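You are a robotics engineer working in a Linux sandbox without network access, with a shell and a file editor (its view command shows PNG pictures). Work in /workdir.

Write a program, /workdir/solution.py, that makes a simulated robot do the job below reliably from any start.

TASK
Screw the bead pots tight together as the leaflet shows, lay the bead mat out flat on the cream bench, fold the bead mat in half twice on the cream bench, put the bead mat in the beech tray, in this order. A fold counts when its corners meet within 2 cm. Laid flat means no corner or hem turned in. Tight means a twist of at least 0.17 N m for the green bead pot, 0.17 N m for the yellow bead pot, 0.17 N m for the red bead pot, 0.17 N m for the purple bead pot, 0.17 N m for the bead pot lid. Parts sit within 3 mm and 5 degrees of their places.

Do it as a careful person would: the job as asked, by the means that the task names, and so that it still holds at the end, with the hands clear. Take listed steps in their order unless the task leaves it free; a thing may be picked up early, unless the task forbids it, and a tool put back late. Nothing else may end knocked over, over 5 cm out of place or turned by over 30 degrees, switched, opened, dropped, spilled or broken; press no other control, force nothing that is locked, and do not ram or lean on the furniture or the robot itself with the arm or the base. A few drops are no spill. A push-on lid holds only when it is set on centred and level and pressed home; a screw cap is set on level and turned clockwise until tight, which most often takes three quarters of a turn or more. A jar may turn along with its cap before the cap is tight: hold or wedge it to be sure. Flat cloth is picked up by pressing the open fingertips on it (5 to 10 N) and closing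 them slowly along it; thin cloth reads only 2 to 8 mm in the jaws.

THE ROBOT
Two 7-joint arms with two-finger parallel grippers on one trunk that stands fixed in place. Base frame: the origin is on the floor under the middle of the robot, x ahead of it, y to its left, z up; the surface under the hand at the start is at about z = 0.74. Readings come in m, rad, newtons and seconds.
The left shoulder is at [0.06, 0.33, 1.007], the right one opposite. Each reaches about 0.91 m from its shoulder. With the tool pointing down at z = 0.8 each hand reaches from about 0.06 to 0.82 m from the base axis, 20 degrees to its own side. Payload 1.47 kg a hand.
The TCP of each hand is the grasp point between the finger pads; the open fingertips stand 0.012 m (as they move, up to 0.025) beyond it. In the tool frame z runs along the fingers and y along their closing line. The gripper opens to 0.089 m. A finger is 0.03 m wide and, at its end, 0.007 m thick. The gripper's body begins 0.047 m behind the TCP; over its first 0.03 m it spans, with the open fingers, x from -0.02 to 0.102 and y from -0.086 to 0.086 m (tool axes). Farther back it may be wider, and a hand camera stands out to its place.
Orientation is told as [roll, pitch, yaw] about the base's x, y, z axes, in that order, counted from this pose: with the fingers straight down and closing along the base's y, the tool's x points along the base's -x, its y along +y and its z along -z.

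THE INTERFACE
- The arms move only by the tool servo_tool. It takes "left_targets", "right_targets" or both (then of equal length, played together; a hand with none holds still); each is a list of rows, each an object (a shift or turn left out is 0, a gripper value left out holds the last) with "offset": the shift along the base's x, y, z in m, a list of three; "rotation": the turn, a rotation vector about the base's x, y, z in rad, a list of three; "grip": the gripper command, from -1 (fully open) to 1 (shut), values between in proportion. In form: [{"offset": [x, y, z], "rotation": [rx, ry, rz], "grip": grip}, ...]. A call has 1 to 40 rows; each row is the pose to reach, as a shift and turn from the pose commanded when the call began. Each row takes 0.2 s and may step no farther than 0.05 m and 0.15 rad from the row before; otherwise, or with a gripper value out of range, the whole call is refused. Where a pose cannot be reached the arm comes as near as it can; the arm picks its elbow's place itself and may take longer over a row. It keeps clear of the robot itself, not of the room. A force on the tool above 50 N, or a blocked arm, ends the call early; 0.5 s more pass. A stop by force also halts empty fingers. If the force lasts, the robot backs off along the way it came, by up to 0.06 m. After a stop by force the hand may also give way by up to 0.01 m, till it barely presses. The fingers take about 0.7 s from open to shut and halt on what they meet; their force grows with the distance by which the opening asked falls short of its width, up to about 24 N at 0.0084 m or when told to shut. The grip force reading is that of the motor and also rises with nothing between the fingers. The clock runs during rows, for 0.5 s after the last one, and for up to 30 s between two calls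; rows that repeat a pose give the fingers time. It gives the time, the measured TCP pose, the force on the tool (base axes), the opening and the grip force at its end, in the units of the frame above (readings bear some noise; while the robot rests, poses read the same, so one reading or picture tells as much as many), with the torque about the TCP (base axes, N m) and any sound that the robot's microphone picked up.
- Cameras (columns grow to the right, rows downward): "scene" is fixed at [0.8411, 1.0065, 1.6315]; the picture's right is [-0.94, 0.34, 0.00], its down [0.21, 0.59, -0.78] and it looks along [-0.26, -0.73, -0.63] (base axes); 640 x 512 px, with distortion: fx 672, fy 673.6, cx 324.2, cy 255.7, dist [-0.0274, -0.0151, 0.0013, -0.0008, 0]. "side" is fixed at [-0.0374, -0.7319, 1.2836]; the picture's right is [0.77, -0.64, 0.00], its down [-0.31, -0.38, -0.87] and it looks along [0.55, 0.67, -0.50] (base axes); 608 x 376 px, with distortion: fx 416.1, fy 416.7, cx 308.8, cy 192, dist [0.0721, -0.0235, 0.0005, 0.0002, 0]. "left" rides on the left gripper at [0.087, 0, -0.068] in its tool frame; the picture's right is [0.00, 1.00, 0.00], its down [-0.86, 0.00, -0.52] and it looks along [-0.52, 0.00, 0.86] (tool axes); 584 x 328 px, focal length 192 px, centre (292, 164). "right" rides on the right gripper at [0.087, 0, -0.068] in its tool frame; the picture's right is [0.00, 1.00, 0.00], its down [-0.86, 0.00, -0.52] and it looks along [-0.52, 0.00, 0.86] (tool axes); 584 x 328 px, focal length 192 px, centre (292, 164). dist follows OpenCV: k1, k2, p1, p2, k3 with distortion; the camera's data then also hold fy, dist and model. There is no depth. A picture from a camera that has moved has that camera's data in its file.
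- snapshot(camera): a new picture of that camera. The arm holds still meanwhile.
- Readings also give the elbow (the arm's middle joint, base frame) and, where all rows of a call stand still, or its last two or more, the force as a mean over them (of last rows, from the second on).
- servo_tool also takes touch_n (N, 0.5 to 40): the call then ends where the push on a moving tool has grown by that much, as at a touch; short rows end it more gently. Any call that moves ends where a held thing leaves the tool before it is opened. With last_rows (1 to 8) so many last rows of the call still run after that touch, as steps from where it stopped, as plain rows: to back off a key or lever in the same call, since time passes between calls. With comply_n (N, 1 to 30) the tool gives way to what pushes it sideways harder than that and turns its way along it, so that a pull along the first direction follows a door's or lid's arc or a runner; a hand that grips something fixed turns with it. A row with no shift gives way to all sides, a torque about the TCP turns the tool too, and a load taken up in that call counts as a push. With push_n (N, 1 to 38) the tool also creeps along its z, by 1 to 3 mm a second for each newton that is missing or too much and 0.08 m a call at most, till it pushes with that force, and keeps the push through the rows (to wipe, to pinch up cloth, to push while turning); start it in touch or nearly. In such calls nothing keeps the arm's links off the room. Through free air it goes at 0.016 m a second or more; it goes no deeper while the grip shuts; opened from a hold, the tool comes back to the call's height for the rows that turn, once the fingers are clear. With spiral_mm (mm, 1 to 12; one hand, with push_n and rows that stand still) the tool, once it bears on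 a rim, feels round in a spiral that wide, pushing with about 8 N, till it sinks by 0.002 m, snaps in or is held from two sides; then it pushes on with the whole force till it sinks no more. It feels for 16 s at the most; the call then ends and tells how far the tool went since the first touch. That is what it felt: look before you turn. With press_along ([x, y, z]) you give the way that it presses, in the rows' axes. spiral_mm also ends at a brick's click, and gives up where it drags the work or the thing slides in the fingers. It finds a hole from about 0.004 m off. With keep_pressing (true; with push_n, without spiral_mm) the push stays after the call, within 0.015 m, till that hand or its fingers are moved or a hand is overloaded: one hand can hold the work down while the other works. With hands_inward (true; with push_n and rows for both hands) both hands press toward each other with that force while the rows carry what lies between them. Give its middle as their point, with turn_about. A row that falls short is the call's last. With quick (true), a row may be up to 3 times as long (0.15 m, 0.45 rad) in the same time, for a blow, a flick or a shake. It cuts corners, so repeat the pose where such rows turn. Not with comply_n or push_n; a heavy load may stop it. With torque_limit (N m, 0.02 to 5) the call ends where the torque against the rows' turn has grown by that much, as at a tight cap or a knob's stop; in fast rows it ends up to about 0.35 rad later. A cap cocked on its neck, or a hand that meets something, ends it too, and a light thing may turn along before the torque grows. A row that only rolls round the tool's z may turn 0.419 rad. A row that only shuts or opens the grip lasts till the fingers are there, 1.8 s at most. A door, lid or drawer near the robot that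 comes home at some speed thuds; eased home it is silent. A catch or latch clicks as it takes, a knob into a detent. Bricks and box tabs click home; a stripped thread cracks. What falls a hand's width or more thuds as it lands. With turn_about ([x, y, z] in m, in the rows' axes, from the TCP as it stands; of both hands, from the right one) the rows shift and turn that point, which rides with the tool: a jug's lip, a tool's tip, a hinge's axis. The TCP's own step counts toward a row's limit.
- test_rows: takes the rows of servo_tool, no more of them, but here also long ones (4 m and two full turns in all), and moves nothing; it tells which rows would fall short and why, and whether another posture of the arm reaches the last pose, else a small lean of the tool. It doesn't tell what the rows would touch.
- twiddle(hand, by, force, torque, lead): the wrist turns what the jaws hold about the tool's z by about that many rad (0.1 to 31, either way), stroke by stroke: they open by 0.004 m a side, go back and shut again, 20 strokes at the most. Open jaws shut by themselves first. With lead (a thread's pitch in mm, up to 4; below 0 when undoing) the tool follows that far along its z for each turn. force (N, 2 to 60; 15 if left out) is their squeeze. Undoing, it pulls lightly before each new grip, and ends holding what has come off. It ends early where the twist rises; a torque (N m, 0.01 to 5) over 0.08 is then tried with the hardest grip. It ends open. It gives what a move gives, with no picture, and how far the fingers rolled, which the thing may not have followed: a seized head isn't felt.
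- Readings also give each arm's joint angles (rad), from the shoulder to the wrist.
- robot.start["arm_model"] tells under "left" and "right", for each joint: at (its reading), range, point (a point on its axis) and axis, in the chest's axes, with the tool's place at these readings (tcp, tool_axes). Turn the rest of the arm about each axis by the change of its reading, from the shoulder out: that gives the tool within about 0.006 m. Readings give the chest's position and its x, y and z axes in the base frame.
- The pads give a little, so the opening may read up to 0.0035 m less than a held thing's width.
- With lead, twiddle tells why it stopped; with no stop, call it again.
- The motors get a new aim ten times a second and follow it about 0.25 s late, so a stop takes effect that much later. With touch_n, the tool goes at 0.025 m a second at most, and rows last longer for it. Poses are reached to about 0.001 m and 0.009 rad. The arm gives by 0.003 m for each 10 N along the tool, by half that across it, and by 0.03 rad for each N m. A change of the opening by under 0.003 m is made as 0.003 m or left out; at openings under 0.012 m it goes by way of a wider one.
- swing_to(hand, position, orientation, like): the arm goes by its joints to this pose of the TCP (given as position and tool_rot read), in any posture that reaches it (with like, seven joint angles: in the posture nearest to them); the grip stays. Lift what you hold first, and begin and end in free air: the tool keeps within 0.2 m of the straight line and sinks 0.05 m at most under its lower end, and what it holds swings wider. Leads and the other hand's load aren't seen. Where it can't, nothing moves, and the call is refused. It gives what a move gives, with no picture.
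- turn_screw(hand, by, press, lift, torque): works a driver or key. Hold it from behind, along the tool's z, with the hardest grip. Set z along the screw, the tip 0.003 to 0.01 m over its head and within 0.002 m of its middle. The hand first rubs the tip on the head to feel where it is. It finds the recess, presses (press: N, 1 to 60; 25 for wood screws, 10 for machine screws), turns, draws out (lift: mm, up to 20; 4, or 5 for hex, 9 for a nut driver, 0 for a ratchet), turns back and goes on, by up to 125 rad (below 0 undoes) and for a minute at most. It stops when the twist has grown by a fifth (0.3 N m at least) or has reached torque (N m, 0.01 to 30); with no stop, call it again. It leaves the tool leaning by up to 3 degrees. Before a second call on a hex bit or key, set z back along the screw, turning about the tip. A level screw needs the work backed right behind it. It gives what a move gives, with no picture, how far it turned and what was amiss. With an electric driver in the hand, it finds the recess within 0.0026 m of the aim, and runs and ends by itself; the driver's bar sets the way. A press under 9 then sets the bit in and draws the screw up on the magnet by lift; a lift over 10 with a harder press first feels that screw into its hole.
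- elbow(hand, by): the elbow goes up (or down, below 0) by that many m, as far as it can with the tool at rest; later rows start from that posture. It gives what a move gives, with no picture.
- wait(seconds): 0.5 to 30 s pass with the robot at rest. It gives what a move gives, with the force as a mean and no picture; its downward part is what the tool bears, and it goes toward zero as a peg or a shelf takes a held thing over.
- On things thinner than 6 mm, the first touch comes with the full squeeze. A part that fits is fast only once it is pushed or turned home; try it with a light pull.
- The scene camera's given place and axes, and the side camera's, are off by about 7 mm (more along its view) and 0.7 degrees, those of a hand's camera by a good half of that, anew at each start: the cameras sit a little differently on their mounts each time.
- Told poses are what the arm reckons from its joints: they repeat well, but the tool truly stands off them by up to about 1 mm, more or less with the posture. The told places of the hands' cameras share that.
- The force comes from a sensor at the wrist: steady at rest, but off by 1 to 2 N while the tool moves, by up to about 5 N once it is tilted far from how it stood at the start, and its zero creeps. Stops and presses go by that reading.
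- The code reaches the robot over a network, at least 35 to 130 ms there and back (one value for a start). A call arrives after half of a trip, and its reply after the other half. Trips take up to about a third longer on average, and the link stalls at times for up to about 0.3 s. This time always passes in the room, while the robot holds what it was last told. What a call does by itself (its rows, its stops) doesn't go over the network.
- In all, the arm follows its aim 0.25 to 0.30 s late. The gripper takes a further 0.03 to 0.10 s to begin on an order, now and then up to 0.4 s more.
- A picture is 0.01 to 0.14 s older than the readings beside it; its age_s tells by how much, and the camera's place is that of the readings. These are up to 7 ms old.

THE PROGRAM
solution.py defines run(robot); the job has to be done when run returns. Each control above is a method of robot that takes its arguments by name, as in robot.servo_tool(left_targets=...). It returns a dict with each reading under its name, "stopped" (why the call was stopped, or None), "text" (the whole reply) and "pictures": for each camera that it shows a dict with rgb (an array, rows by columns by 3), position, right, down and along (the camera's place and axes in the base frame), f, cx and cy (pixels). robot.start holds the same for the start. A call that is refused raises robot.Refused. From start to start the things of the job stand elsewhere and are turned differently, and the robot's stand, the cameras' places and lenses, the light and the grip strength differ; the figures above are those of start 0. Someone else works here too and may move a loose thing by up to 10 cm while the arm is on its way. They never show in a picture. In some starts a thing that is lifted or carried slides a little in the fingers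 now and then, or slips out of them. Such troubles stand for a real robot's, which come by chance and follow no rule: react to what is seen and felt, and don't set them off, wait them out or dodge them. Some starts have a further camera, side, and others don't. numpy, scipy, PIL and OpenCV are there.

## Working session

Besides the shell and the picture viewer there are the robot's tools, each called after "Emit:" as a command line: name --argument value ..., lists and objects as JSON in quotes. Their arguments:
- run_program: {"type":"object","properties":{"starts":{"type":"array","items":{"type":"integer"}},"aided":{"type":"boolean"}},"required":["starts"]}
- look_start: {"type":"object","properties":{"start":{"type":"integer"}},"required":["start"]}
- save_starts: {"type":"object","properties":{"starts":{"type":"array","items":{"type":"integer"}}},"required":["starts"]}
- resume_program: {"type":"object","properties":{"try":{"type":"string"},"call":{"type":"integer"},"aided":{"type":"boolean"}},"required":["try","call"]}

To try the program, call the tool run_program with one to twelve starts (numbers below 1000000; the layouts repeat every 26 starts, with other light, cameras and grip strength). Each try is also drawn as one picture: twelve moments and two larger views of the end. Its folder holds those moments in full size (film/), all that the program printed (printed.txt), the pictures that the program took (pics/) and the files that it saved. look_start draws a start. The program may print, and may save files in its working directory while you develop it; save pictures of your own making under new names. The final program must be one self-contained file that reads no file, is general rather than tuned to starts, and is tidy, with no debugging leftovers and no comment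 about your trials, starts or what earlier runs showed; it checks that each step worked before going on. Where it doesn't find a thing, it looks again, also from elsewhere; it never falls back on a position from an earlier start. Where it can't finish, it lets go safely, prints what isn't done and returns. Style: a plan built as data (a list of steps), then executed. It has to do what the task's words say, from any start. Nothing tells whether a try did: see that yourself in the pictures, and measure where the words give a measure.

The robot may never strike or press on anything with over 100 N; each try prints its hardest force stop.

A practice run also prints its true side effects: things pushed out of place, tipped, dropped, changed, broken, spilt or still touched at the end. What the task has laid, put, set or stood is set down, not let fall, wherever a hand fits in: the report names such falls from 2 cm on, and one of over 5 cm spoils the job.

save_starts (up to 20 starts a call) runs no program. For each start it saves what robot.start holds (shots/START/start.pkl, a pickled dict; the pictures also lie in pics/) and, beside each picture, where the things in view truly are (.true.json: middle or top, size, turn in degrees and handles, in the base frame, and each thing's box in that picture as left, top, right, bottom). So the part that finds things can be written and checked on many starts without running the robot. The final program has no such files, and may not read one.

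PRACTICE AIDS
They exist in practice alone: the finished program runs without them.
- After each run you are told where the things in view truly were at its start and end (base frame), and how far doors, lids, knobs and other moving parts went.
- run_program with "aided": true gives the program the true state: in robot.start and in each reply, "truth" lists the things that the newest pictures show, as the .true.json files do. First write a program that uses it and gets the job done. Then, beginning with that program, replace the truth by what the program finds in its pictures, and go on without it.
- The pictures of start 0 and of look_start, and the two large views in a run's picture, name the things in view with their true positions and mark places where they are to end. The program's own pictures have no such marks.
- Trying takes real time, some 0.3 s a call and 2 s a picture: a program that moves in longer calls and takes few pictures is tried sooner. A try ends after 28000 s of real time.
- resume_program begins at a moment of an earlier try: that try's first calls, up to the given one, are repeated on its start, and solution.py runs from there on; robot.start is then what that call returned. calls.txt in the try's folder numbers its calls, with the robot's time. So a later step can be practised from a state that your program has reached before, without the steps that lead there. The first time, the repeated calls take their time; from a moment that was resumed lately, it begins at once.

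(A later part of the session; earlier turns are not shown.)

```bash
cd /workdir/dev && cat src/70_cloth.py src/90_plan.py x/full2.py x/c4.py
```

```text
# ---------------------------------------------------------------- handling the mat

DRAG_HEIGHT = 0.031
ALONG_X, ALONG_Y = np.eye(2)


@dataclass(frozen=True)
class Pinch:
    """Where the fingers meet and which way they open; if it is one-sided, only the finger ahead moves."""
    xy: np.ndarray
    across: np.ndarray
    width: float = 0.04
    one_sided: bool = False

    @property
    def slide(self):
        """The hand's shift for each unit by which the jaws open."""
        return self.across / 2 * self.one_sided


def bring_hands(worker, poses):
    """Brings one or both hands to their poses through free air; a hand that is in the way goes first."""
    arms = worker.arms
    for side in sorted(poses, key=lambda side: -dist(poses[side].at, arms.at(other_side(side)))):
        other = other_side(side)
        if dist(poses[side].at[:2], arms.at(other)[:2]) < 0.2 and not pinching(worker, other) and (
                other not in poses or dist(poses[other].at, arms.at(other)) > 0.01):
            worker.rest(other)
        worker.travel(side, poses[side], settle=0)


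def look_down(worker, spots, height=0.25):
    """Views of the bench from above, {side: place to look at}."""
    poses = {}
    for side, xy in spots.items():
        pose = Pose(above((max(xy[0] + 0.07, 0.22 + 0.8 * height), xy[1]), height), 0.0, 0.4, 0.0)
        while not reaches(side, pose):
            pose = pose.over(pose.at[:2] + 0.02 * unit(SHOULDER[side][:2] - pose.at[:2]), pitch=pose.pitch * 0.85)
        poses[side] = replace(pose, yaw=float(np.clip(0.0, *yaw_range(side, pose.at))))
    bring_hands(worker, poses)
    worker.arms.follow({side: [pose] for side, pose in poses.items()}, settle=1)
    return [worker.look(side) for side in spots]


def outline_of_mat(worker, views, height=0.002):
    scene = worker.scene
    shape = Shape(views, Grid(scene.bench.low - 0.04, scene.bench.high - (0.06, 0.0), 0.002), height)
    if shape.found:
        scene.note_mat(shape.grid.value(shape.mask, scene.grid.points) > 0.5)
    show(worker, views, shape)  # dev
    return shape


def see_mat(worker, height=0.002):
    """Looks at the mat with both hands empty, from more places till all of it is seen."""
    scene, views = worker.scene, []
    for forward, aside in ((0.0, 0.0), (-0.06, 0.06), (0.05, -0.06), (0.0, 0.35), (0.0, -0.35)):
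        x, y = scene.mat_at + (forward, aside)
        sides = [side for side in SIDES if OUTWARD[side] * y > -0.22]
        views += look_down(worker, {side: (x, y + OUTWARD[side] * 0.13 * (len(sides) - 1)) for side in sides})
        shape = outline_of_mat(worker, views, height)
        if shape.whole or (shape.found and scene.bench.outside(shape.rim).max() > 0):
            break
    if not shape.found:
        raise Trouble("the bead mat is nowhere to be seen")
    return shape


def pinching(worker, side):
    return side in worker.pinches and 0.0006 < worker.arms.opening(side) < 0.022


def touch_poses(worker, spots, width, margin=REACH_MARGIN, dip=0.0):
    """Poses with the fingertips just over the bench, {side: (place, way in which the jaws open)}, that have room.

    With a dip, the hand is rolled by that angle, so that the finger ahead is the lower one.
    """
    def options(side, xy, across):
        for yaw in yaws_like(side, xy, heading(across) + math.pi / 2, math.pi):
            pose = leaned(side, Pose(above(xy, tip_length(width) + 0.004), yaw, width=width), margin)
            yield replace(pose, roll=dip * (square_to(across) @ toward(yaw))) if dip else pose

    def cost(poses):
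        balls = {side: hand_balls([pose], width)[0] for side, pose in poses.items()}
        gap = min(worker.scene.gap(own[own[:, 3] > 0.01]).min() for own in balls.values())
        balls = {side: balls.get(side, worker.balls(side)) for side in SIDES}
        return (100 * max(0.02 - gap, 0) + 100 * max(0.04 - apart(*balls.values()).min(), 0)
                + 0.1 * sum(abs(pose.yaw - OUTWARD[side] * (math.pi if dip else 1.2)) for side, pose in poses.items()))

    choices = itertools.product(*(options(side, *spot) for side, spot in spots.items()))
    return min((dict(zip(spots, poses)) for poses in choices), key=cost)


def touch_down(worker, poses):
    """Lowers the hands to their poses, or till they bear on the mat."""
    arms = worker.arms
    bring_hands(worker, {side: pose.raised(0.07) for side, pose in poses.items()})
    arms.follow({side: [pose.raised(0.025)] for side, pose in poses.items()}, step=0.025, settle=1)
    if any(dist(arms.at(side), pose.raised(0.025).at) > 0.012 for side, pose in poses.items()):
        raise Setback("a hand cannot get at the bead mat")
    arms.follow({side: [pose] for side, pose in poses.items()}, step=0.005, settle=1, touch_n=12)


def work_jaws(arms, slides, widths, force):
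    """Presses the fingertips on and takes the jaws through some openings, while each hand slides along."""
    arms.call("servo_tool", push_n=force, **{
        f"{side}_targets": [{}] * 4 + [{"grip": grip_value(width), "offset": [*(slide * (width - widths[0])), 0.0]}
                                       for width in (*widths[1:], widths[-1])] for side, slide in slides.items()})


def pinch(worker, pinches, dip=0.0):
    """Pinches the mat, {side: Pinch}; a hand that comes up empty tries once more, wider and harder."""
    arms = worker.arms
    for wider in (0.0, 0.015):
        empty = {side: grip for side, grip in pinches.items() if not pinching(worker, side)}
        if empty:
            width = min(max(grip.width for grip in empty.values()) + wider, FULL_OPENING)
            touch_down(worker, touch_poses(worker, {side: (grip.xy + grip.slide * width, grip.across)
                                                    for side, grip in empty.items()}, width, dip=dip))
            work_jaws(arms, {side: grip.slide for side, grip in empty.items()}, np.linspace(width, 0, 8 + 4 * (width > 0.06)),
                      10 if wider else 8)
            worker.pinches.update(empty)
            arms.follow({side: [arms.pose(side).raised(0.012)] for side in empty}, step=0.012)
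            note("pinched", {side: (arms.opening(side), round(arms.pose(side).height, 4)) for side in empty})  # dev
    if not all(pinching(worker, side) for side in pinches):
        raise Setback("the bead mat could not be pinched")


def move_mat(worker, paths, step=0.03, settle=0, upright=True):
    """Takes the pinching hands through lists of poses."""
    stopped = worker.arms.persist(paths, step, settle, upright)
    if not all(pinching(worker, side) for side in paths):
        raise Setback("the bead mat slipped from the fingers")
    if stopped:
        raise Setback("a hand could not follow its way with the bead mat")


def turned_yaw(side, xy, yaw):
    """The yaw in the wrist's range that is the same as a yaw, or nearest to it."""
    low, high = yaw_range(side, xy)
    return float(np.clip((low + high) / 2 + wrap(yaw - (low + high) / 2), low - 0.15, high + 0.15))


def hang_by_one(worker, side, xy, height, turn):
    """Lifts the mat with one hand and lets it hang over a place, turned by an angle."""
    pose = worker.arms.pose(side)
    lifted = pose.over(pose.at, height)
    move_mat(worker, {side: [lifted, lifted.over(xy, yaw=turned_yaw(side, xy, pose.yaw + turn))]}, settle=3)


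def hands_line(arms):
    """The middle between the hands, the heading from the right one to the left one, and their distance."""
    left, right = (arms.at(side)[:2] for side in SIDES)
    return (left + right) / 2, math.pi / 2 + wrap(heading(left - right) - math.pi / 2), dist(left, right)


def swing(worker, stations, span=None, step=0.03, settle=0, right_higher=0.0):
    """Takes both pinching hands through stations: (x and y of their middle, heading of their line, height)."""
    poses = {side: worker.arms.pose(side) for side in SIDES}
    middle, angle, now = hands_line(worker.arms)
    stations = np.array([(*middle, angle, poses["left"].height), *stations])
    stations = np.concatenate([np.linspace(a, b, 2 + int(abs(b[2] - a[2]) / 0.3))[1:] for a, b in zip(stations, stations[1:])])
    move_mat(worker, {side: [Pose(above((x, y) + OUTWARD[side] * (span or now) / 2 * toward(turned), height),
                                  pose.yaw + turned - angle).raised(right_higher * (side == "right"))
                             for x, y, turned, height in stations]
                      for side, pose in poses.items()}, step, settle)


def draw_taut(worker, longest, tension):
    """Moves the pinching hands apart till the mat pulls."""
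    arms = worker.arms
    poses = {side: arms.pose(side) for side in SIDES}
    _, angle, span = hands_line(arms)
    way = toward(angle)

    def pull():
        return (arms.read("right", "ft_force") - arms.read("left", "ft_force"))[:2] @ way

    arms.rows("left", [{}] * 3)
    loose, gain, pulls = pull(), 0.0, []
    while span + gain < longest and pull() - loose < tension:
        gain += 0.005 * tension
        move_mat(worker, {side: [pose.over(pose.at[:2] + OUTWARD[side] * gain / 2 * way)]
                          for side, pose in poses.items()}, settle=2)
        pulls.append(round(float(pull() - loose), 1))  # dev
    note("span", span + gain, pulls[-4:], len(pulls), mat_state(True))  # dev


def hang_by_two(worker, ahead, height, slack=0.0):
    """Lifts the mat with both hands and hangs it along the bench's edge, so far ahead of it."""
    middle, angle, span = hands_line(worker.arms)
    place = (worker.scene.bench.low[0] + ahead, mat_line(worker.scene))
    swing(worker, [(*middle, angle, height * 0.9), (*place, math.pi / 2, height)], span - slack, settle=1)


def draw_along(worker, stations):
    """Draws the mat that both hands hold through stations: (distance ahead of the bench's edge, height)."""
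    scene = worker.scene
    edge, y = scene.bench.low[0], mat_line(scene)
    swing(worker, [(edge + ahead, y, math.pi / 2, height) for ahead, height in stations], step=0.022, settle=1)
    worker.trailing = ALONG_X * np.sign(stations[-2][0] - stations[-1][0])
    scene.mat_at = np.array([edge + stations[-1][0], y]) + 0.1 * worker.trailing
    note("laid", mat_state(True))  # dev


def release(worker, sides):
    """Opens the fingers where they are and lifts them clear."""
    arms = worker.arms
    arms.call("servo_tool", **{f"{side}_targets": [{"grip": grip_value(0.035)}] for side in sides})
    arms.follow({side: [arms.pose(side).raised(0.07)] for side in sides}, step=0.03)
    for side in sides:
        del worker.pinches[side]


def lay_down(worker, side, end, way, run):
    """Lowers the mat that hangs from one hand while moving along a way, so that it trails behind."""
    pose = worker.arms.pose(side)
    stations = ((run, pose.height - 0.015), (run - 0.12, pose.height - 0.055), (0.04, DRAG_HEIGHT + 0.008), (0.0, DRAG_HEIGHT))
    note("hung", mat_state(True))  # dev
    move_mat(worker, {side: [pose.over(end - way * back, height) for back, height in stations]}, step=0.025, settle=1)
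    worker.scene.mat_at = end - way * pose.height / 2
    note("laid", mat_state(True))  # dev


def spread_out(worker, sides):
    """Lets go by opening the fingertips on the bench, which draws the pleat out again."""
    arms, slides = worker.arms, {}
    for side in sides:
        across = toward(arms.pose(side).yaw + math.pi / 2)
        outward = np.sign(across @ (arms.at(side) - arms.at(other_side(side)))[:2])
        slides[side] = outward * across / 2 * worker.pinches.pop(side).one_sided
    arms.follow({side: [arms.pose(side).over(arms.at(side), tip_length(0) + 0.003)] for side in sides}, step=0.01)
    work_jaws(arms, slides, np.linspace(0, 0.05, 7), 5)
    arms.follow({side: [arms.pose(side).raised(0.08)] for side in sides}, step=0.03)


def slip_off(worker, way, wipe):
    """Lets go of a fold; the trailing finger stays where it is, then wipes the pleat over."""
    arms, width = worker.arms, 0.027
    rows = [{"grip": grip_value(width * share), "offset": [*(way * width / 2 * share), 0.0]} for share in (0.33, 0.66, 1, 1)]
    rows += [{"offset": [*(way * (width / 2 + wipe * share)), rise]}
             for share, rise in ((0.33, 0.002), (0.66, 0.004), (1, 0.008), (1, 0.04), (1, 0.075))]
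    arms.call("servo_tool", **{f"{side}_targets": rows for side in worker.pinches})
    worker.pinches.clear()


def abandon_mat(worker):
    """Brings what a hand still holds of the mat over the bench, lowers it, lets go and lifts the hands clear."""
    arms, scene = worker.arms, worker.scene
    keeper = next((side for side in SIDES if pinching(worker, side) and arms.pose(side).height > 0.07), None)
    for side in set(worker.pinches) - {keeper}:
        release(worker, [side])
    if keeper:
        pose, outward = arms.pose(keeper), OUTWARD[keeper] * ALONG_Y
        scene.mat_at = np.array([scene.bench.low[0] + 0.17, mat_line(scene)])
        worker.rest(other_side(keeper))
        stations = (pose.at, 0.4), (scene.mat_at - 0.1 * outward, 0.4), (scene.mat_at + 0.2 * outward, 0.05)
        arms.persist({keeper: [pose.over(*station) for station in stations]}, step=0.025)
        release(worker, [keeper])
    for side in SIDES:
        if arms.pose(side).height < 0.1:
            arms.go(side, arms.pose(side).over(arms.at(side), 0.12))


def stroke(worker, strokes, width=0.0, force=4):
    """Presses the fingertips on the mat, abreast if they are open, and draws them along, {side: (start, shift)}."""
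    arms = worker.arms
    touch_down(worker, touch_poses(worker, {side: (start, square_to(shift) if width else shift)
                                            for side, (start, shift) in strokes.items()}, width, 0.04))
    arms.call("servo_tool", push_n=force, **{
        f"{side}_targets": [{}] * 5 + [{"offset": [*(share * shift), 0.0]} for share in np.linspace(0, 1, 7)]
        for side, (_, shift) in strokes.items()})
    arms.follow({side: [arms.pose(side).raised(0.07)] for side in strokes}, step=0.03)


# ---------------------------------------------------------------- the plan

@dataclass(frozen=True)
class Step:
    """What is done, by which action, and the action to go back to after a setback."""
    words: str
    action: object
    arguments: tuple = ()
    back_to: object = None


PLAN = [
    Step("find the things on the bench", survey),
    Step(f"stand the {BLUE.name} in the open", stand_base),
    *(Step(f"screw on the {part.name}", screw_on, (part,)) for part in TOWER[1:]),
    Step("tighten the tower and stand it aside", tighten),
    Step("lay the bead mat out flat", lay_flat),
    Step("fold the bead mat once", fold_lengthwise, back_to=lay_flat),
    Step("fold the bead mat again", fold_across, back_to=lay_flat),
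    Step("put the bead mat in the tray", put_in_tray, back_to=lay_flat),
]
SETBACKS = 6


def carry_out(worker, undone):
    """Works off a list of steps, which is kept up to date."""
    setbacks = 0
    while undone:
        step = undone[0]
        note("STEP", step.words)  # dev
        try:
            step.action(worker, *step.arguments)
            del undone[0]
        except Setback as setback:
            setbacks += 1
            note("SETBACK", setback)  # dev
            if step.back_to is None or setbacks > SETBACKS:
                raise
            print(f"Laying the bead mat out again: {setback}.")
            abandon_mat(worker)
            undone[:] = PLAN[[earlier.action for earlier in PLAN].index(step.back_to):]


def stand_clear(worker):
    """Sets down whatever the hands still hold and lifts them clear."""
    arms = worker.arms
    for side in SIDES:
        if holds(worker, side):
            arms.go(side, arms.pose(side).over(arms.at(side), worker.hang[side] - 0.01), step=0.005, touch_n=3)
            let_go(worker, side)
    abandon_mat(worker)


def run(robot):
    worker, undone = Worker(robot), list(PLAN)
    try:
        carry_out(worker, undone)
        print("The job is done.")
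    except (Trouble, robot.Refused) as trouble:
        note("TROUBLE", trouble)  # dev
        print(f"Stopped: {trouble}. Not done: " + "; ".join(step.words for step in undone) + ".")
        with contextlib.suppress(Trouble, robot.Refused):
            stand_clear(worker)
def _fold(w): fold_across(w); close_views(w, "bench", 0.)
def _put(w): put_in_tray(w); close_views(w, "tray", .005); drag(w)
PLAN[-2] = replace(PLAN[-2], action=_fold); PLAN[-1] = replace(PLAN[-1], action=_put)
def MAIN(robot):
    DEV["cap"] = 1300
    w = Worker(robot); undone = list(PLAN)
    try: carry_out(w, undone)
    except Trouble as e:
        if len(undone) <= 4 or w.scene is None: raise
        note("POTS FAILED", e); print("POTS FAILED", e); stand_clear(w); carry_out(w, PLAN[-4:])
    while DEV["t"] < 900: carry_out(w, PLAN[-4:])
def check_fold(shape, size):
    over = shape.box.size - size
    note("folded?", (over * 1000).round(1), round(shape.share, 3), round(shape.dents * 1000), layers(), "GAP", gaps())
    DEV["shape"] = shape
    if gaps() > 55: raise Setback("gross")
def close_views(w, tag, floor):
    box = DEV["shape"].box; along = toward(box.yaw); views = []
    side = "right" if tag.startswith("tray") else "left"
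    w.rest(other_side(side))
    for at in (0.085, -0.085, 0.16):
        xy = box.centre + at * along
        views += look_down(w, {side: xy + (0.02, 0)}, 0.11)
    keep_views(w, tag, views, floor)
def drag(w):
    c = layer_corners(); box = DEV["shape"].box; along = toward(box.yaw)
    d = ((c[0] + c[1] - c[2] - c[3]) / 2)[:2] @ along
    if d < 0.008: return
    stroke(w, {"right": (box.centre + (0.04 - d) * along, (d + 0.002) * along)}, 0.06, 3)
    shape = see_mat(w, 0.009); note("dragged", round(d * 1000), layers(), "GAP", gaps()); DEV["shape"] = shape
    close_views(w, "tray2", .005)
```

```bash
cd /workdir/dev && cat src/60_pots.py src/50_worker.py
```

```text
# ---------------------------------------------------------------- the bead pots

NECK, POT_WEIGHT = 0.003, 0.56
SEATING_TWIST, TIGHT_TWIST = 0.07, 0.33
LID_DEPTH, POT_DEPTH, TOWER_DEPTH, TOWER_LIFT = 0.010, 0.023, 0.030, 0.05
HOLDER = Pose(above((0.0, 0.0), TOWER_LIFT + 0.006), math.radians(-100), math.radians(78), FULL_OPENING)


def grip_depth(scene, part):
    """How far down from its top the fingertips hold a part, or the tower."""
    return LID_DEPTH if part is LID else TOWER_DEPTH if scene.top_of(part)[0] is LID else POT_DEPTH


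def hang_of(scene, part, pitch=0.0):
    """How far under the TCP the foot of a held part, or of the tower, is."""
    tips = tip_length(2 * POT_RADIUS) * math.cos(pitch) + 0.015 * abs(math.sin(pitch))
    return scene.height(part) - grip_depth(scene, part) + tips


def grasps(worker, part, sides, pitches=(0.0,), liked=None):
    """The grasps that have room around a part, as (cost, side, pose), the best first."""
    scene, found = worker.scene, []
    xy = scene.places[part]
    for side in sides:
        low, high = yaw_range(side, xy)
        poses = [Pose(above(xy, hang_of(scene, part, pitch)), yaw, pitch, width)
                 for pitch in pitches for width in (0.074, 0.062) for yaw in np.linspace(low, high, 23)]
        for pose in poses:
            if reaches(side, pose, pose.raised(0.06)):
                balls = hand_balls([pose, pose.raised(0.03), pose.raised(0.06)], pose.width)
                gap, mat_gap = scene.gap(balls, part).min(), scene.mat_gap(balls).min()
                sight_line = np.array([*above(xy - 0.045 * toward(pose.yaw), 0.02), 0.015])
                hidden = min(scene.gap(sight_line, part), scene.mat_gap(sight_line[None])[0]) < 0
                turn = abs(pose.yaw - (liked(side) if liked else worker.arms.pose(side).yaw))
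                cost = (200 * max(0.02 - gap, 0) + 120 * max(0.015 - mat_gap, 0) + 0.3 * turn + 2 * abs(pose.pitch)
                        + (pose.width < 0.07) + 2 * hidden + 2 * dist(SHOULDER[side][:2], xy))
                found += [(cost, side, pose)] * bool(gap > 0.005)
    return sorted(found, key=lambda grasp: grasp[0])


def pick(worker, part, choices):
    """Takes a part or the tower by the best of choices(); returns the hand, or None if there is no choice."""
    arms, scene = worker.arms, worker.scene
    for _ in range(8):
        if part not in scene.places:
            worker.search(part)
        if not (found := choices()):
            return None
        _, side, pose = found[0]
        worker.rest(other_side(side))
        worker.travel(side, pose.raised(0.06))
        xy = worker.locate(side, part)
        note("hover", part.name, side, round(pose.yaw, 2), pose.pitch, pose.width, xy, off(part, xy))  # dev
        if xy is None:
            worker.search(part)
            continue
        pose = pose.over(xy)
        if dist(xy, arms.at(side)[:2]) > 0.015 or scene.gap(hand_balls([pose], pose.width), part).min() < 0.003:
            continue
        arms.go(side, pose.raised(grip_depth(scene, part) + 0.008), settle=1)
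        xy = None if arms.go(side, pose, step=0.01, touch_n=8) else worker.locate(side, part, close=True)
        note("down", xy, off(part, xy), arms.now["stopped"])  # dev
        if xy is not None and dist(xy, pose.at[:2]) < 0.007:
            arms.go_exactly(side, pose.over(xy))
            if abs(arms.grip(side, 0.0) - 2 * POT_RADIUS) < 0.004:
                worker.hang[side] = arms.pose(side).height
                worker.moved(part)
                return side
            arms.grip(side, pose.width)
        arms.go(side, arms.pose(side).raised(0.06))
    raise Trouble(f"the {part.name} could not be taken")


def holds(worker, side):
    return worker.hang[side] > 0 and worker.arms.opening(side) > 2 * POT_RADIUS - 0.005


def let_go(worker, side, width=0.07):
    arms = worker.arms
    arms.ease(side)
    arms.grip(side, width)
    worker.hang[side] = 0.0
    arms.go(side, arms.pose(side).raised(0.055))


def carry(worker, side, part, goal):
    """Carries what a hand holds to a pose; if it is lost on the way, its likely place is noted."""
    arms = worker.arms
    stopped = worker.travel(side, goal)
    if holds(worker, side):
        return not stopped
    note("lost", part.name, arms.at(side), stopped)  # dev
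    worker.hang[side] = 0.0
    worker.moved(part, arms.at(side))
    arms.go(side, arms.pose(side).raised(0.05, width=FULL_OPENING))
    worker.search(part)
    return False


def put_down(worker, side, part, xy):
    """Sets what a hand holds on the bench; returns whether it got there."""
    arms = worker.arms
    pose, hang = arms.pose(side), worker.hang[side]
    low, high = yaw_range(side, xy)
    poses = [pose.over(xy, hang + 0.012, yaw=yaw) for yaw in np.linspace(low, high, 23)]
    gaps = worker.scene.gap(hand_balls([pose.raised(-0.012) for pose in poses], 0.07)).min(1)
    costs = [200 * max(0.025 - gap, 0) + 0.3 * abs(goal.yaw - pose.yaw) + 99 * (not reaches(side, goal))
             for goal, gap in zip(poses, gaps)]
    if not carry(worker, side, part, poses[np.argmin(costs)]) and not holds(worker, side):
        return False
    arms.go(side, arms.pose(side).raised(-0.024), step=0.004, touch_n=3)
    worker.moved(part, arms.at(side))
    let_go(worker, side)
    return dist(worker.scene.places[part], xy) < 0.02


def upright_reach(side, xy, margin=0.025):
    """Whether a hand reaches a place (or places) with its fingers down, from the bench to over the tower."""
    return np.minimum(*(spare_reach(side, above(xy, height)) for height in (0.03, 0.22))) > margin


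def hands_for(xy):
    return [side for side in SIDES if upright_reach(side, xy, REACH_MARGIN)]


def free_place(scene, part, side, site, near):
    """A place with room, in the reach of this hand and of one that reaches the tower's site."""
    points = scene.grid.points
    served = np.any([upright_reach(hand, points) for hand in hands_for(site)], axis=0)
    away = np.linalg.norm(points - site, axis=-1)
    score = (np.minimum(scene.room(points, part), 0.06) + np.minimum(away, 0.14)
             - 0.05 * np.linalg.norm(points - near, axis=-1) - ~(served & upright_reach(side, points)))
    return scene.grid.best(score)[0]


def shift(worker, part, site):
    """Moves a part that is hard to get at, or in the way, to an open place."""
    side = pick(worker, part, lambda: grasps(worker, part, SIDES, (0.0, 0.35, -0.35, 0.6, 0.8, 1.0)))
    if side is None:
        raise Trouble(f"no hand can get at the {part.name}")
    put_down(worker, side, part, free_place(worker.scene, part, side, site, worker.arms.at(side)[:2]))


def choose_site(scene):
    """Where the tower is built: with room for the turning hand, and in reach along with the parts."""
    points, blue = scene.grid.points, scene.places[BLUE]
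    reach = {side: upright_reach(side, points, 0.035) for side in SIDES}
    fixed = np.min([scene.leaflet.outside(points) - 0.10, scene.tray.outside(points) - 0.05, scene.from_mat - 0.06,
                    -scene.bench.outside(points) - 0.07, points[..., 0] - 0.32], axis=0)
    cost = 100 * np.maximum(-fixed, 0) + 50 * ~reach["left"] + 0.6 * (np.linalg.norm(points - blue, axis=-1) > 0.004)
    for part, xy in scene.places.items():
        away = np.linalg.norm(points - xy, axis=-1)
        served = np.any([reach[side] & (spare_reach(side, above(xy, 0.03)) > 0.02) for side in SIDES], axis=0)
        cost += 1.2 * ~served + 0.3 * away
        if part is not BLUE:
            cost += 1.5 * (away < room_needed(part)) + 8 * np.maximum(0.14 - away, 0)
    return scene.grid.best(-cost)[0]


def room_needed(part):
    """How far from the tower a part must stand to be fetched when its turn comes."""
    return (0.0, 0.075, 0.085, 0.10, 0.105, 0.105)[TOWER.index(part)]


def stand_base(worker):
    """Clears a site for the tower and stands the lowest pot on it."""
    scene = worker.scene
    site = choose_site(scene)
    note("site", site, {p.name[:3]: round(dist(xy, site), 3) for p, xy in scene.places.items()})  # dev
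    for _ in range(12):
        near = [part for part in TOWER[1:] if dist(scene.places[part], site) < room_needed(part) - 0.005]
        if near:
            shift(worker, near[0], site)
        elif dist(scene.places[BLUE], site) < 0.012:
            return
        elif side := pick(worker, BLUE, lambda: grasps(worker, BLUE, hands_for(site))):
            put_down(worker, side, BLUE, site)
        else:
            shift(worker, BLUE, site)
    raise Trouble("no site could be cleared for the tower")


def screwing_yaw(side, xy):
    """The yaw from which a hand can turn farthest clockwise."""
    return yaw_range(side, xy)[1] - 0.1


def line_up(worker, side, part):
    """Brings the held part exactly over the tower; returns whether it did."""
    arms, scene = worker.arms, worker.scene
    hang = worker.hang[side]
    for _ in range(6):
        xy = scene.places[BLUE]
        if side not in hands_for(xy):
            return False
        over = Pose(above(xy, scene.height(BLUE) + hang + 0.016), screwing_yaw(side, xy))
        if dist(arms.at(side), over.at) > 0.012 and not carry(worker, side, part, over):
            return False
        xy = worker.locate(side, BLUE, close=True)
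        held, contrast = Outline(worker.look(side), [part], arms.at(side)[:2], arms.pose(side).height - hang).fit(0.006)
        note("line up", xy, off(BLUE, xy), "held", (held - arms.at(side)[:2]) * 1000, off(part, held), contrast)  # dev
        slid = (held - arms.at(side)[:2]) @ toward(over.yaw)
        if xy is None or contrast < 0.12 or abs(slid) > 0.003 or not holds(worker, side):
            return False
        if dist(xy, held) < 0.012:
            arms.go_exactly(side, over.over(xy - slid * toward(over.yaw)).raised(-0.009))
            return True
    return False


def turn_on(worker, side):
    """Sets the held part on the tower's neck and turns it till it is seated; returns whether it went in."""
    arms, scene = worker.arms, worker.scene
    foot = scene.top_of(BLUE)[1]
    hang, start, alone = worker.hang[side], arms.pose(side), arms.weigh(side)
    arms.go(side, start.raised(-0.018), step=0.003, touch_n=3)
    arms.rows(side, [{}] * 4, push_n=10)
    first = arms.pose(side).height
    note("set on", round(first - hang - foot, 4), arms.read(side, "ft_force"), state())  # dev
    if not holds(worker, side) or abs(first - hang - foot - POT_PITCH - NECK) > 0.005:
        return False
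    arms.roll({side: -4.5}, push_n=10)
    note("turned", round(first - arms.pose(side).height, 4), arms.read(side, "ft_force"), arms.read(side, "ft_torque"), state())  # dev
    for _ in range(3):
        arms.ease(side)
        arms.grip(side, 0.062)
        arms.roll({side: 2.8})
        arms.go_exactly(side, arms.pose(side).over(start.at, first - 0.001, pitch=0.0, roll=0.0))
        arms.grip(side, 0.0)
        arms.rows(side, [{}] * 3, push_n=12)
        stopped = arms.roll({side: -2.8}, step=0.3, push_n=12, torque_limit=SEATING_TWIST)
        note("turned", round(first - arms.pose(side).height, 4), arms.read(side, "ft_force"), arms.read(side, "ft_torque"), round(arms.pose(side).yaw - start.yaw, 2), stopped, state())  # dev
        if stopped:
            break
    seated = arms.pose(side).over(arms.at(side), first - NECK)
    arms.go(side, seated.raised(0.007), step=0.004)
    gain = arms.weigh(side) - alone
    note("weigh", gain, gain / len(scene.stack))  # dev
    if gain < 0.5 * POT_WEIGHT * len(scene.stack):
        return False
    arms.go(side, seated.raised(-0.004), step=0.003, touch_n=2)
    return True


def screw_on(worker, part):
    """Fetches a part and screws it on top of the tower."""
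    arms, scene = worker.arms, worker.scene
    for _ in range(6):
        side = pick(worker, part, lambda: grasps(worker, part, hands_for(scene.places[BLUE]),
                                                 liked=lambda hand: screwing_yaw(hand, scene.places[BLUE])))
        if side is None:
            shift(worker, part, scene.places[BLUE])
        elif line_up(worker, side, part) and turn_on(worker, side):
            scene.stack.append(part)
            worker.moved(BLUE, arms.at(side))
            let_go(worker, side)
            return
        elif holds(worker, side):
            arms.go(side, arms.pose(side).raised(0.012))
            put_down(worker, side, part, free_place(scene, part, side, scene.places[BLUE], scene.places[BLUE]))
            worker.search(BLUE)
    raise Trouble(f"the {part.name} would not go on")


def holder_poses(xy):
    """Where the right hand waits beside the tower, and where it holds the lowest pot."""
    back = toward(HOLDER.yaw)
    return [HOLDER.over(xy + back * distance) for distance in (0.085, 0.011)]


def tightening_place(scene, near):
    grid = Grid(scene.bench.low + 0.07, scene.bench.high - 0.07, 0.02)
    places = grid.points.reshape(-1, 2)
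    places = places[(spare_reach("left", above(places, 0.22)) > 0.03) & (places[:, 0] > 0.34) & (places[:, 1] < 0.42)]

    def cost(xy):
        poses = holder_poses(xy)
        balls = np.concatenate([hand_balls(poses, FULL_OPENING).reshape(-1, 4), [(*above(xy, 0.02), 0.04)],
                                [(*above(xy, 0.2), 0.11)]])
        gap = min(scene.gap(balls, BLUE).min(), scene.mat_gap(balls).min())
        return (100 * max(0.02 - gap, 0) + 9 * (not reaches("right", *poses)) + dist(xy, near)
                + 2 * dist(xy, (0.47, 0.02)))

    return min(places, key=cost)


def tighten(worker):
    """One hand holds the lowest pot while the other twists the lid, which tightens every joint between them."""
    arms, scene = worker.arms, worker.scene
    for _ in range(5):
        if "left" not in hands_for(scene.places[BLUE]):
            shift(worker, BLUE, np.array([0.45, 0.1]))
        place = tightening_place(scene, scene.places[BLUE])
        square = yaws_like("left", place, HOLDER.yaw)[-1]
        if not pick(worker, BLUE, lambda: grasps(worker, BLUE, ["left"], liked=lambda hand: square + 0.9)):
            continue
        standing = Pose(above(place, worker.hang["left"]), square + 0.9)
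        waiting, holding = holder_poses(place)
        if carry(worker, "left", BLUE, standing.raised(0.008)):
            arms.go("left", standing.raised(-0.012), step=0.004, touch_n=3)
            worker.travel("right", waiting.raised(0.1))
            arms.go("right", waiting, step=0.025)
            arms.go("left", standing.over(place, arms.pose("left").height + TOWER_LIFT), step=0.012, settle=1)
            tight = holds(worker, "left") and twist_held(worker, holding, standing.raised(TOWER_LIFT), square - 0.8)
            arms.go("right", waiting, step=0.02)
            if holds(worker, "left"):
                arms.go("left", standing.raised(0.012), step=0.012)
            worker.rest("right")
            if holds(worker, "left"):
                put_down(worker, "left", BLUE, parking_place(scene) if tight else place)
            else:
                worker.hang["left"] = 0.0
                worker.search(BLUE)
            if tight:
                return
    raise Trouble("the tower could not be tightened")


def regrip(arms, side, pose):
    arms.grip(side, 0.062)
    arms.roll({side: pose.yaw - arms.pose(side).yaw})
    arms.go_exactly(side, pose)
    arms.grip(side, 0.0)


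def twist_held(worker, holding, lifted, last_yaw):
    """Shuts the right hand on the lifted tower and twists the lid with the left; returns whether it is tight."""
    arms, twist = worker.arms, 0.0
    if arms.go("right", holding, step=0.015, settle=1, touch_n=10):
        return False
    slack = arms.read("left", "ft_torque")[2]
    if abs(arms.grip("right", 0.0) - 2 * POT_RADIUS) < 0.004:
        note("holding", arms.read("left", "ft_force"), arms.read("right", "ft_force"), slack, arms.read("right", "elbow"), state())  # dev
        for turn in range(30):
            if turn == 0 or arms.pose("left").yaw < last_yaw:
                regrip(arms, "left", lifted.raised(TOWER_DEPTH - LID_DEPTH))
            arms.roll({"left": -0.3 if twist < 0.25 else -0.15}, step=0.075, settle=1)
            twist = arms.read("left", "ft_torque")[2] - slack
            note("twist", round(twist, 3), round(arms.pose("left").yaw - last_yaw, 2), arms.read("right", "ft_torque"), state())  # dev
            if twist > TIGHT_TWIST or any(abs(arms.opening(side) - 2 * POT_RADIUS) > 0.004 for side in SIDES):
                break
        regrip(arms, "left", lifted)
    arms.grip("right", FULL_OPENING)
    return twist > TIGHT_TWIST


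def parking_place(scene):
    """Where the finished tower is farthest from the work on the mat."""
    points, near, line = scene.grid.points, scene.bench.low[0], mat_line(scene)
    work = [Box(np.array([near + 0.18, line - 0.2]), np.array([0.40, 0.84])),
            Box(np.array([near + 0.1, line + 0.2]), np.array([0.26, 0.44]))]
    score = (np.min([np.minimum(box.outside(points), 0.22) for box in work] + [scene.from_mat], axis=0)
             + 3 * np.minimum(scene.room(points, BLUE), 0.06) - ~upright_reach("left", points))
    return scene.grid.best(score)[0]


def mat_line(scene):
    """The y about which the mat is laid out: as near straight ahead as the tray allows."""
    return max(0.0, scene.tray.corners[:, 1].max() + 0.23)


# ---------------------------------------------------------------- the worker

def other_side(side):
    return SIDES[1 - SIDES.index(side)]


class Worker:
    """The robot together with what it has learnt of the scene."""

    def __init__(self, robot):
        self.arms = Arms(robot)
        self.cameras = {side: Camera(robot.start["pictures"][side]) for side in SIDES}
        self.sightings, self.landmarks = [], {}
        self.scene = None
        self.hang = dict.fromkeys(SIDES, 0.0)
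        self.pinches = {}
        self.trailing = np.zeros(2)

    def look(self, side):
        view = View(self.arms.robot.snapshot(camera=side)["pictures"][side], self.cameras[side])
        if self.scene:
            view.hide(leaflet_corners(self.scene.leaflet))
        return view

    def balls(self, side):
        return hand_balls([self.arms.pose(side)], self.arms.opening(side), self.hang[side])[0]

    def travel(self, side, goal, settle=1):
        """Moves a hand through free air; returns why it stopped early, if it did."""
        arms = self.arms
        width = max(arms.opening(side), goal.width or 0.0)
        way = route(self.scene, side, arms.pose(side), goal, width, self.hang[side], self.balls(other_side(side)))
        if way is None:
            raise Trouble(f"the {side} hand finds no free way")
        note("travel", side, [(p.at.round(3).tolist(), round(p.yaw, 1)) for p in way])  # dev
        way = [replace(pose, width=goal.width) for pose in way]
        stopped = arms.go(side, *way, step=0.04 - 0.05 * math.sqrt(self.hang[side]), settle=settle)
        if stopped == "out of reach" and arms.awkward(side) and not self.hang[side]:
            arms.resettle(side, self.rest_pose(side).at)
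        note("   travel end", arms.read(side, "elbow"), arms.read(side, "joint angles"))  # dev
        if not self.hang[side]:
            arms.raise_elbow(side)
        return stopped

    def rest_pose(self, side):
        outward = OUTWARD[side]
        aside = np.clip(outward * self.scene.bench.centre[1] + 0.55, 0.15, 0.6)
        return Pose(above((0.3, outward * aside), 0.23), outward * 0.9, width=FULL_OPENING)

    def rest(self, side):
        if dist(self.arms.at(side), self.rest_pose(side).at) > 0.03:
            self.travel(side, self.rest_pose(side), settle=0)

    def outline(self, view, part, guess):
        return Outline(view, self.scene.stack_of(part), guess)

    def outline_place(self, view, part, guess, reach=0.012):
        """The exact place of a part, or of the tower, that stands near a guess, or None."""
        xy, contrast = self.outline(view, part, guess).fit(reach)
        DEV["n"] > 13 and note("   fit", part.name, contrast)  # dev
        return xy if contrast > 0.17 and np.abs(xy - guess).max() < reach else None

    def add_sighting(self, view, part, xy):
        landmark = self.landmarks.setdefault(part, len(self.sightings))
        self.sightings.append(Sighting(view, landmark, xy, *self.outline(view, part, xy).stretches(xy)))

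    def calibrate(self):
        if self.sightings:
            places = calibrate(list(self.cameras.values()), self.sightings)
            self.scene.places.update({part: places[landmark] for part, landmark in self.landmarks.items()})

    def moved(self, part, xy=None):
        """Notes a part's new place, or that it has none."""
        self.landmarks.pop(part, None)
        self.scene.places.pop(part, None)
        if xy is not None:
            self.scene.places[part] = np.array(xy[:2])

    def recognise(self, views, part, grid):
        free = (self.scene.leaflet.outside(grid.points) > 0.01) & (self.scene.bench.outside(grid.points) < -0.012)
        return spot(views, self.scene.stack_of(part), grid, free)

    def keep_track(self, view, part):
        """Notes it if a view shows that a part was moved; returns how surely it shows the part."""
        last = self.scene.places[part]
        xy, sure = self.recognise([view], part, Grid.around(last, 0.16, 0.003))
        if dist(xy, last) > 0.03 and sure > 0.6:
            note("moved", part.name, last, xy, sure)  # dev
            self.moved(part, xy)
        return (xy, sure) if dist(xy, self.scene.places[part]) < 0.03 else (last, 0.0)

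    def locate(self, side, part, close=False):
        """Looks at a part from where the hand is and keeps track of its neighbours; returns its place or None."""
        view = self.look(side)
        for neighbour, xy in list(self.scene.places.items()):
            if neighbour is not part and dist(xy, self.arms.at(side)[:2]) < 0.2:
                self.keep_track(view, neighbour)
        for neighbour, xy in self.scene.places.items():
            if dist(xy, view.origin[:2]) < dist(self.scene.places[part], view.origin[:2]):
                view.hide(can_corners(xy, self.scene.height(neighbour)))
        if self.hang[side]:
            view.hide(can_corners(self.arms.at(side)[:2], 0.02) + (0, 0, self.arms.pose(side).height - self.hang[side]))
        xy = self.outline_place(view, part, self.scene.places[part], 0.009) if close else None
        if xy is None and not self.hang[side]:
            rough, sure = self.keep_track(view, part)
            xy = self.outline_place(view, part, rough, 0.014) if sure > 0.42 else None
        if xy is None:
            return None
        if dist(xy, self.scene.places[part]) > 0.005:
            self.moved(part, xy)
        self.add_sighting(view, part, xy)
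        self.calibrate()
        self.scene.places[part] = self.outline(view, part, xy).fit(0.004)[0]
        return self.scene.places[part]

    def lookouts(self):
        """Poses from which the hands, between them, see the whole bench."""
        near, middle = self.scene.bench.low[0], self.scene.bench.centre[1]
        for forward, aside in ((0.2, 0.3), (0.2, 0.0), (0.2, -0.3), (0.36, 0.42), (0.36, -0.42), (0.08, 0.12)):
            xy = np.array([near + forward, middle + aside])
            side = "left" if xy[1] > -0.02 else "right"
            while not reaches(side, Pose(above(xy, 0.22), 0.0)):
                xy += 0.02 * unit(SHOULDER[side][:2] - xy)
            yield side, Pose(above(xy, 0.22), bearing(side, xy) + OUTWARD[side] * 0.1, 0.15, FULL_OPENING)

    def search(self, part):
        """Looks round the bench till a part is seen."""
        for side in SIDES:
            if self.arms.pose(side).height < 0.2:
                self.arms.go(side, self.arms.pose(side).over(self.arms.at(side), 0.21))
        views, grid = [], Grid(self.scene.bench.low, self.scene.bench.high, 0.003)
        for side, pose in self.lookouts():
            self.rest(other_side(side))
            self.travel(side, pose)
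            views.append(self.look(side))
            xy, sure = self.recognise(views, part, grid)
            note("search", part.name, xy, sure)  # dev
            if sure > 0.62:
                break
        if sure < 0.35:
            raise Trouble(f"the {part.name} is nowhere to be seen")
        self.moved(part, xy)

    def map_mat(self, views):
        """Notes where the heaped mat lies."""
        scene = self.scene
        covered = fused(views, scene.grid, mat_share, 0.02)[0] > 0.45
        if BLUE in scene.places:
            covered &= np.linalg.norm(scene.grid.points - scene.places[BLUE], axis=-1) > 0.036
        scene.note_mat(largest_patch(covered & (scene.leaflet.outside(scene.grid.points) > 0)))


def survey(worker):
    """Looks over the bench from several sides, finds the things and calibrates the hands' cameras."""
    arms = worker.arms
    views = [View(arms.robot.start["pictures"][side], worker.cameras[side]) for side in SIDES]
    middle = (arms.at("left")[1] + arms.at("right")[1]) / 2 - 0.04
    for side in SIDES:
        if arms.awkward(side):
            arms.resettle(side, arms.at(side) + (-0.03, OUTWARD[side] * 0.08, 0.05))
    for shift in (0.0, 0.08, -0.08):
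        arms.follow({side: [Pose(above((0.42, middle + shift + OUTWARD[side] * 0.3), 0.27), 0.0, 0.25, FULL_OPENING)]
                     for side in SIDES}, settle=1)
        views += [worker.look(side) for side in SIDES]
        arms.follow({side: [Pose(above((0.47, middle + shift - 0.04 + OUTWARD[side] * 0.2), 0.17), OUTWARD[side] * 0.8)]
                     for side in SIDES})
        for turn in (2.2, 1.7):
            arms.roll({side: OUTWARD[side] * turn for side in SIDES}, settle=1)
            views += [worker.look(side) for side in SIDES]
        arms.roll({side: OUTWARD[side] * -2.9 for side in SIDES})
        bench = find_bench(views)
        leaflet, tray = (find(views, bench) if bench else None for find in (find_leaflet, find_tray))
        if leaflet and tray:
            break
    else:
        raise Trouble("the bench, the leaflet or the tray is not to be seen")
    worker.scene = Scene(bench, leaflet, tray)
    find_parts(worker, views)
    for part in TOWER:
        if part not in worker.scene.places:
            worker.search(part)


def find_parts(worker, views):
    """Notes where some views show the pots, the lid and the mat."""
    bench = worker.scene.bench
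    for view in views:
        view.hide(leaflet_corners(worker.scene.leaflet))
    for part in TOWER:
        xy, sure = worker.recognise(views, part, Grid(bench.low, bench.high, 0.003))
        note("survey", part.name, xy, sure, off(part, xy))  # dev
        if sure > 0.45:
            worker.moved(part, xy)
            for view in views:
                if (exact := worker.outline_place(view, part, xy)) is not None:
                    worker.add_sighting(view, part, exact)
    worker.calibrate()
    worker.map_mat(views)
```

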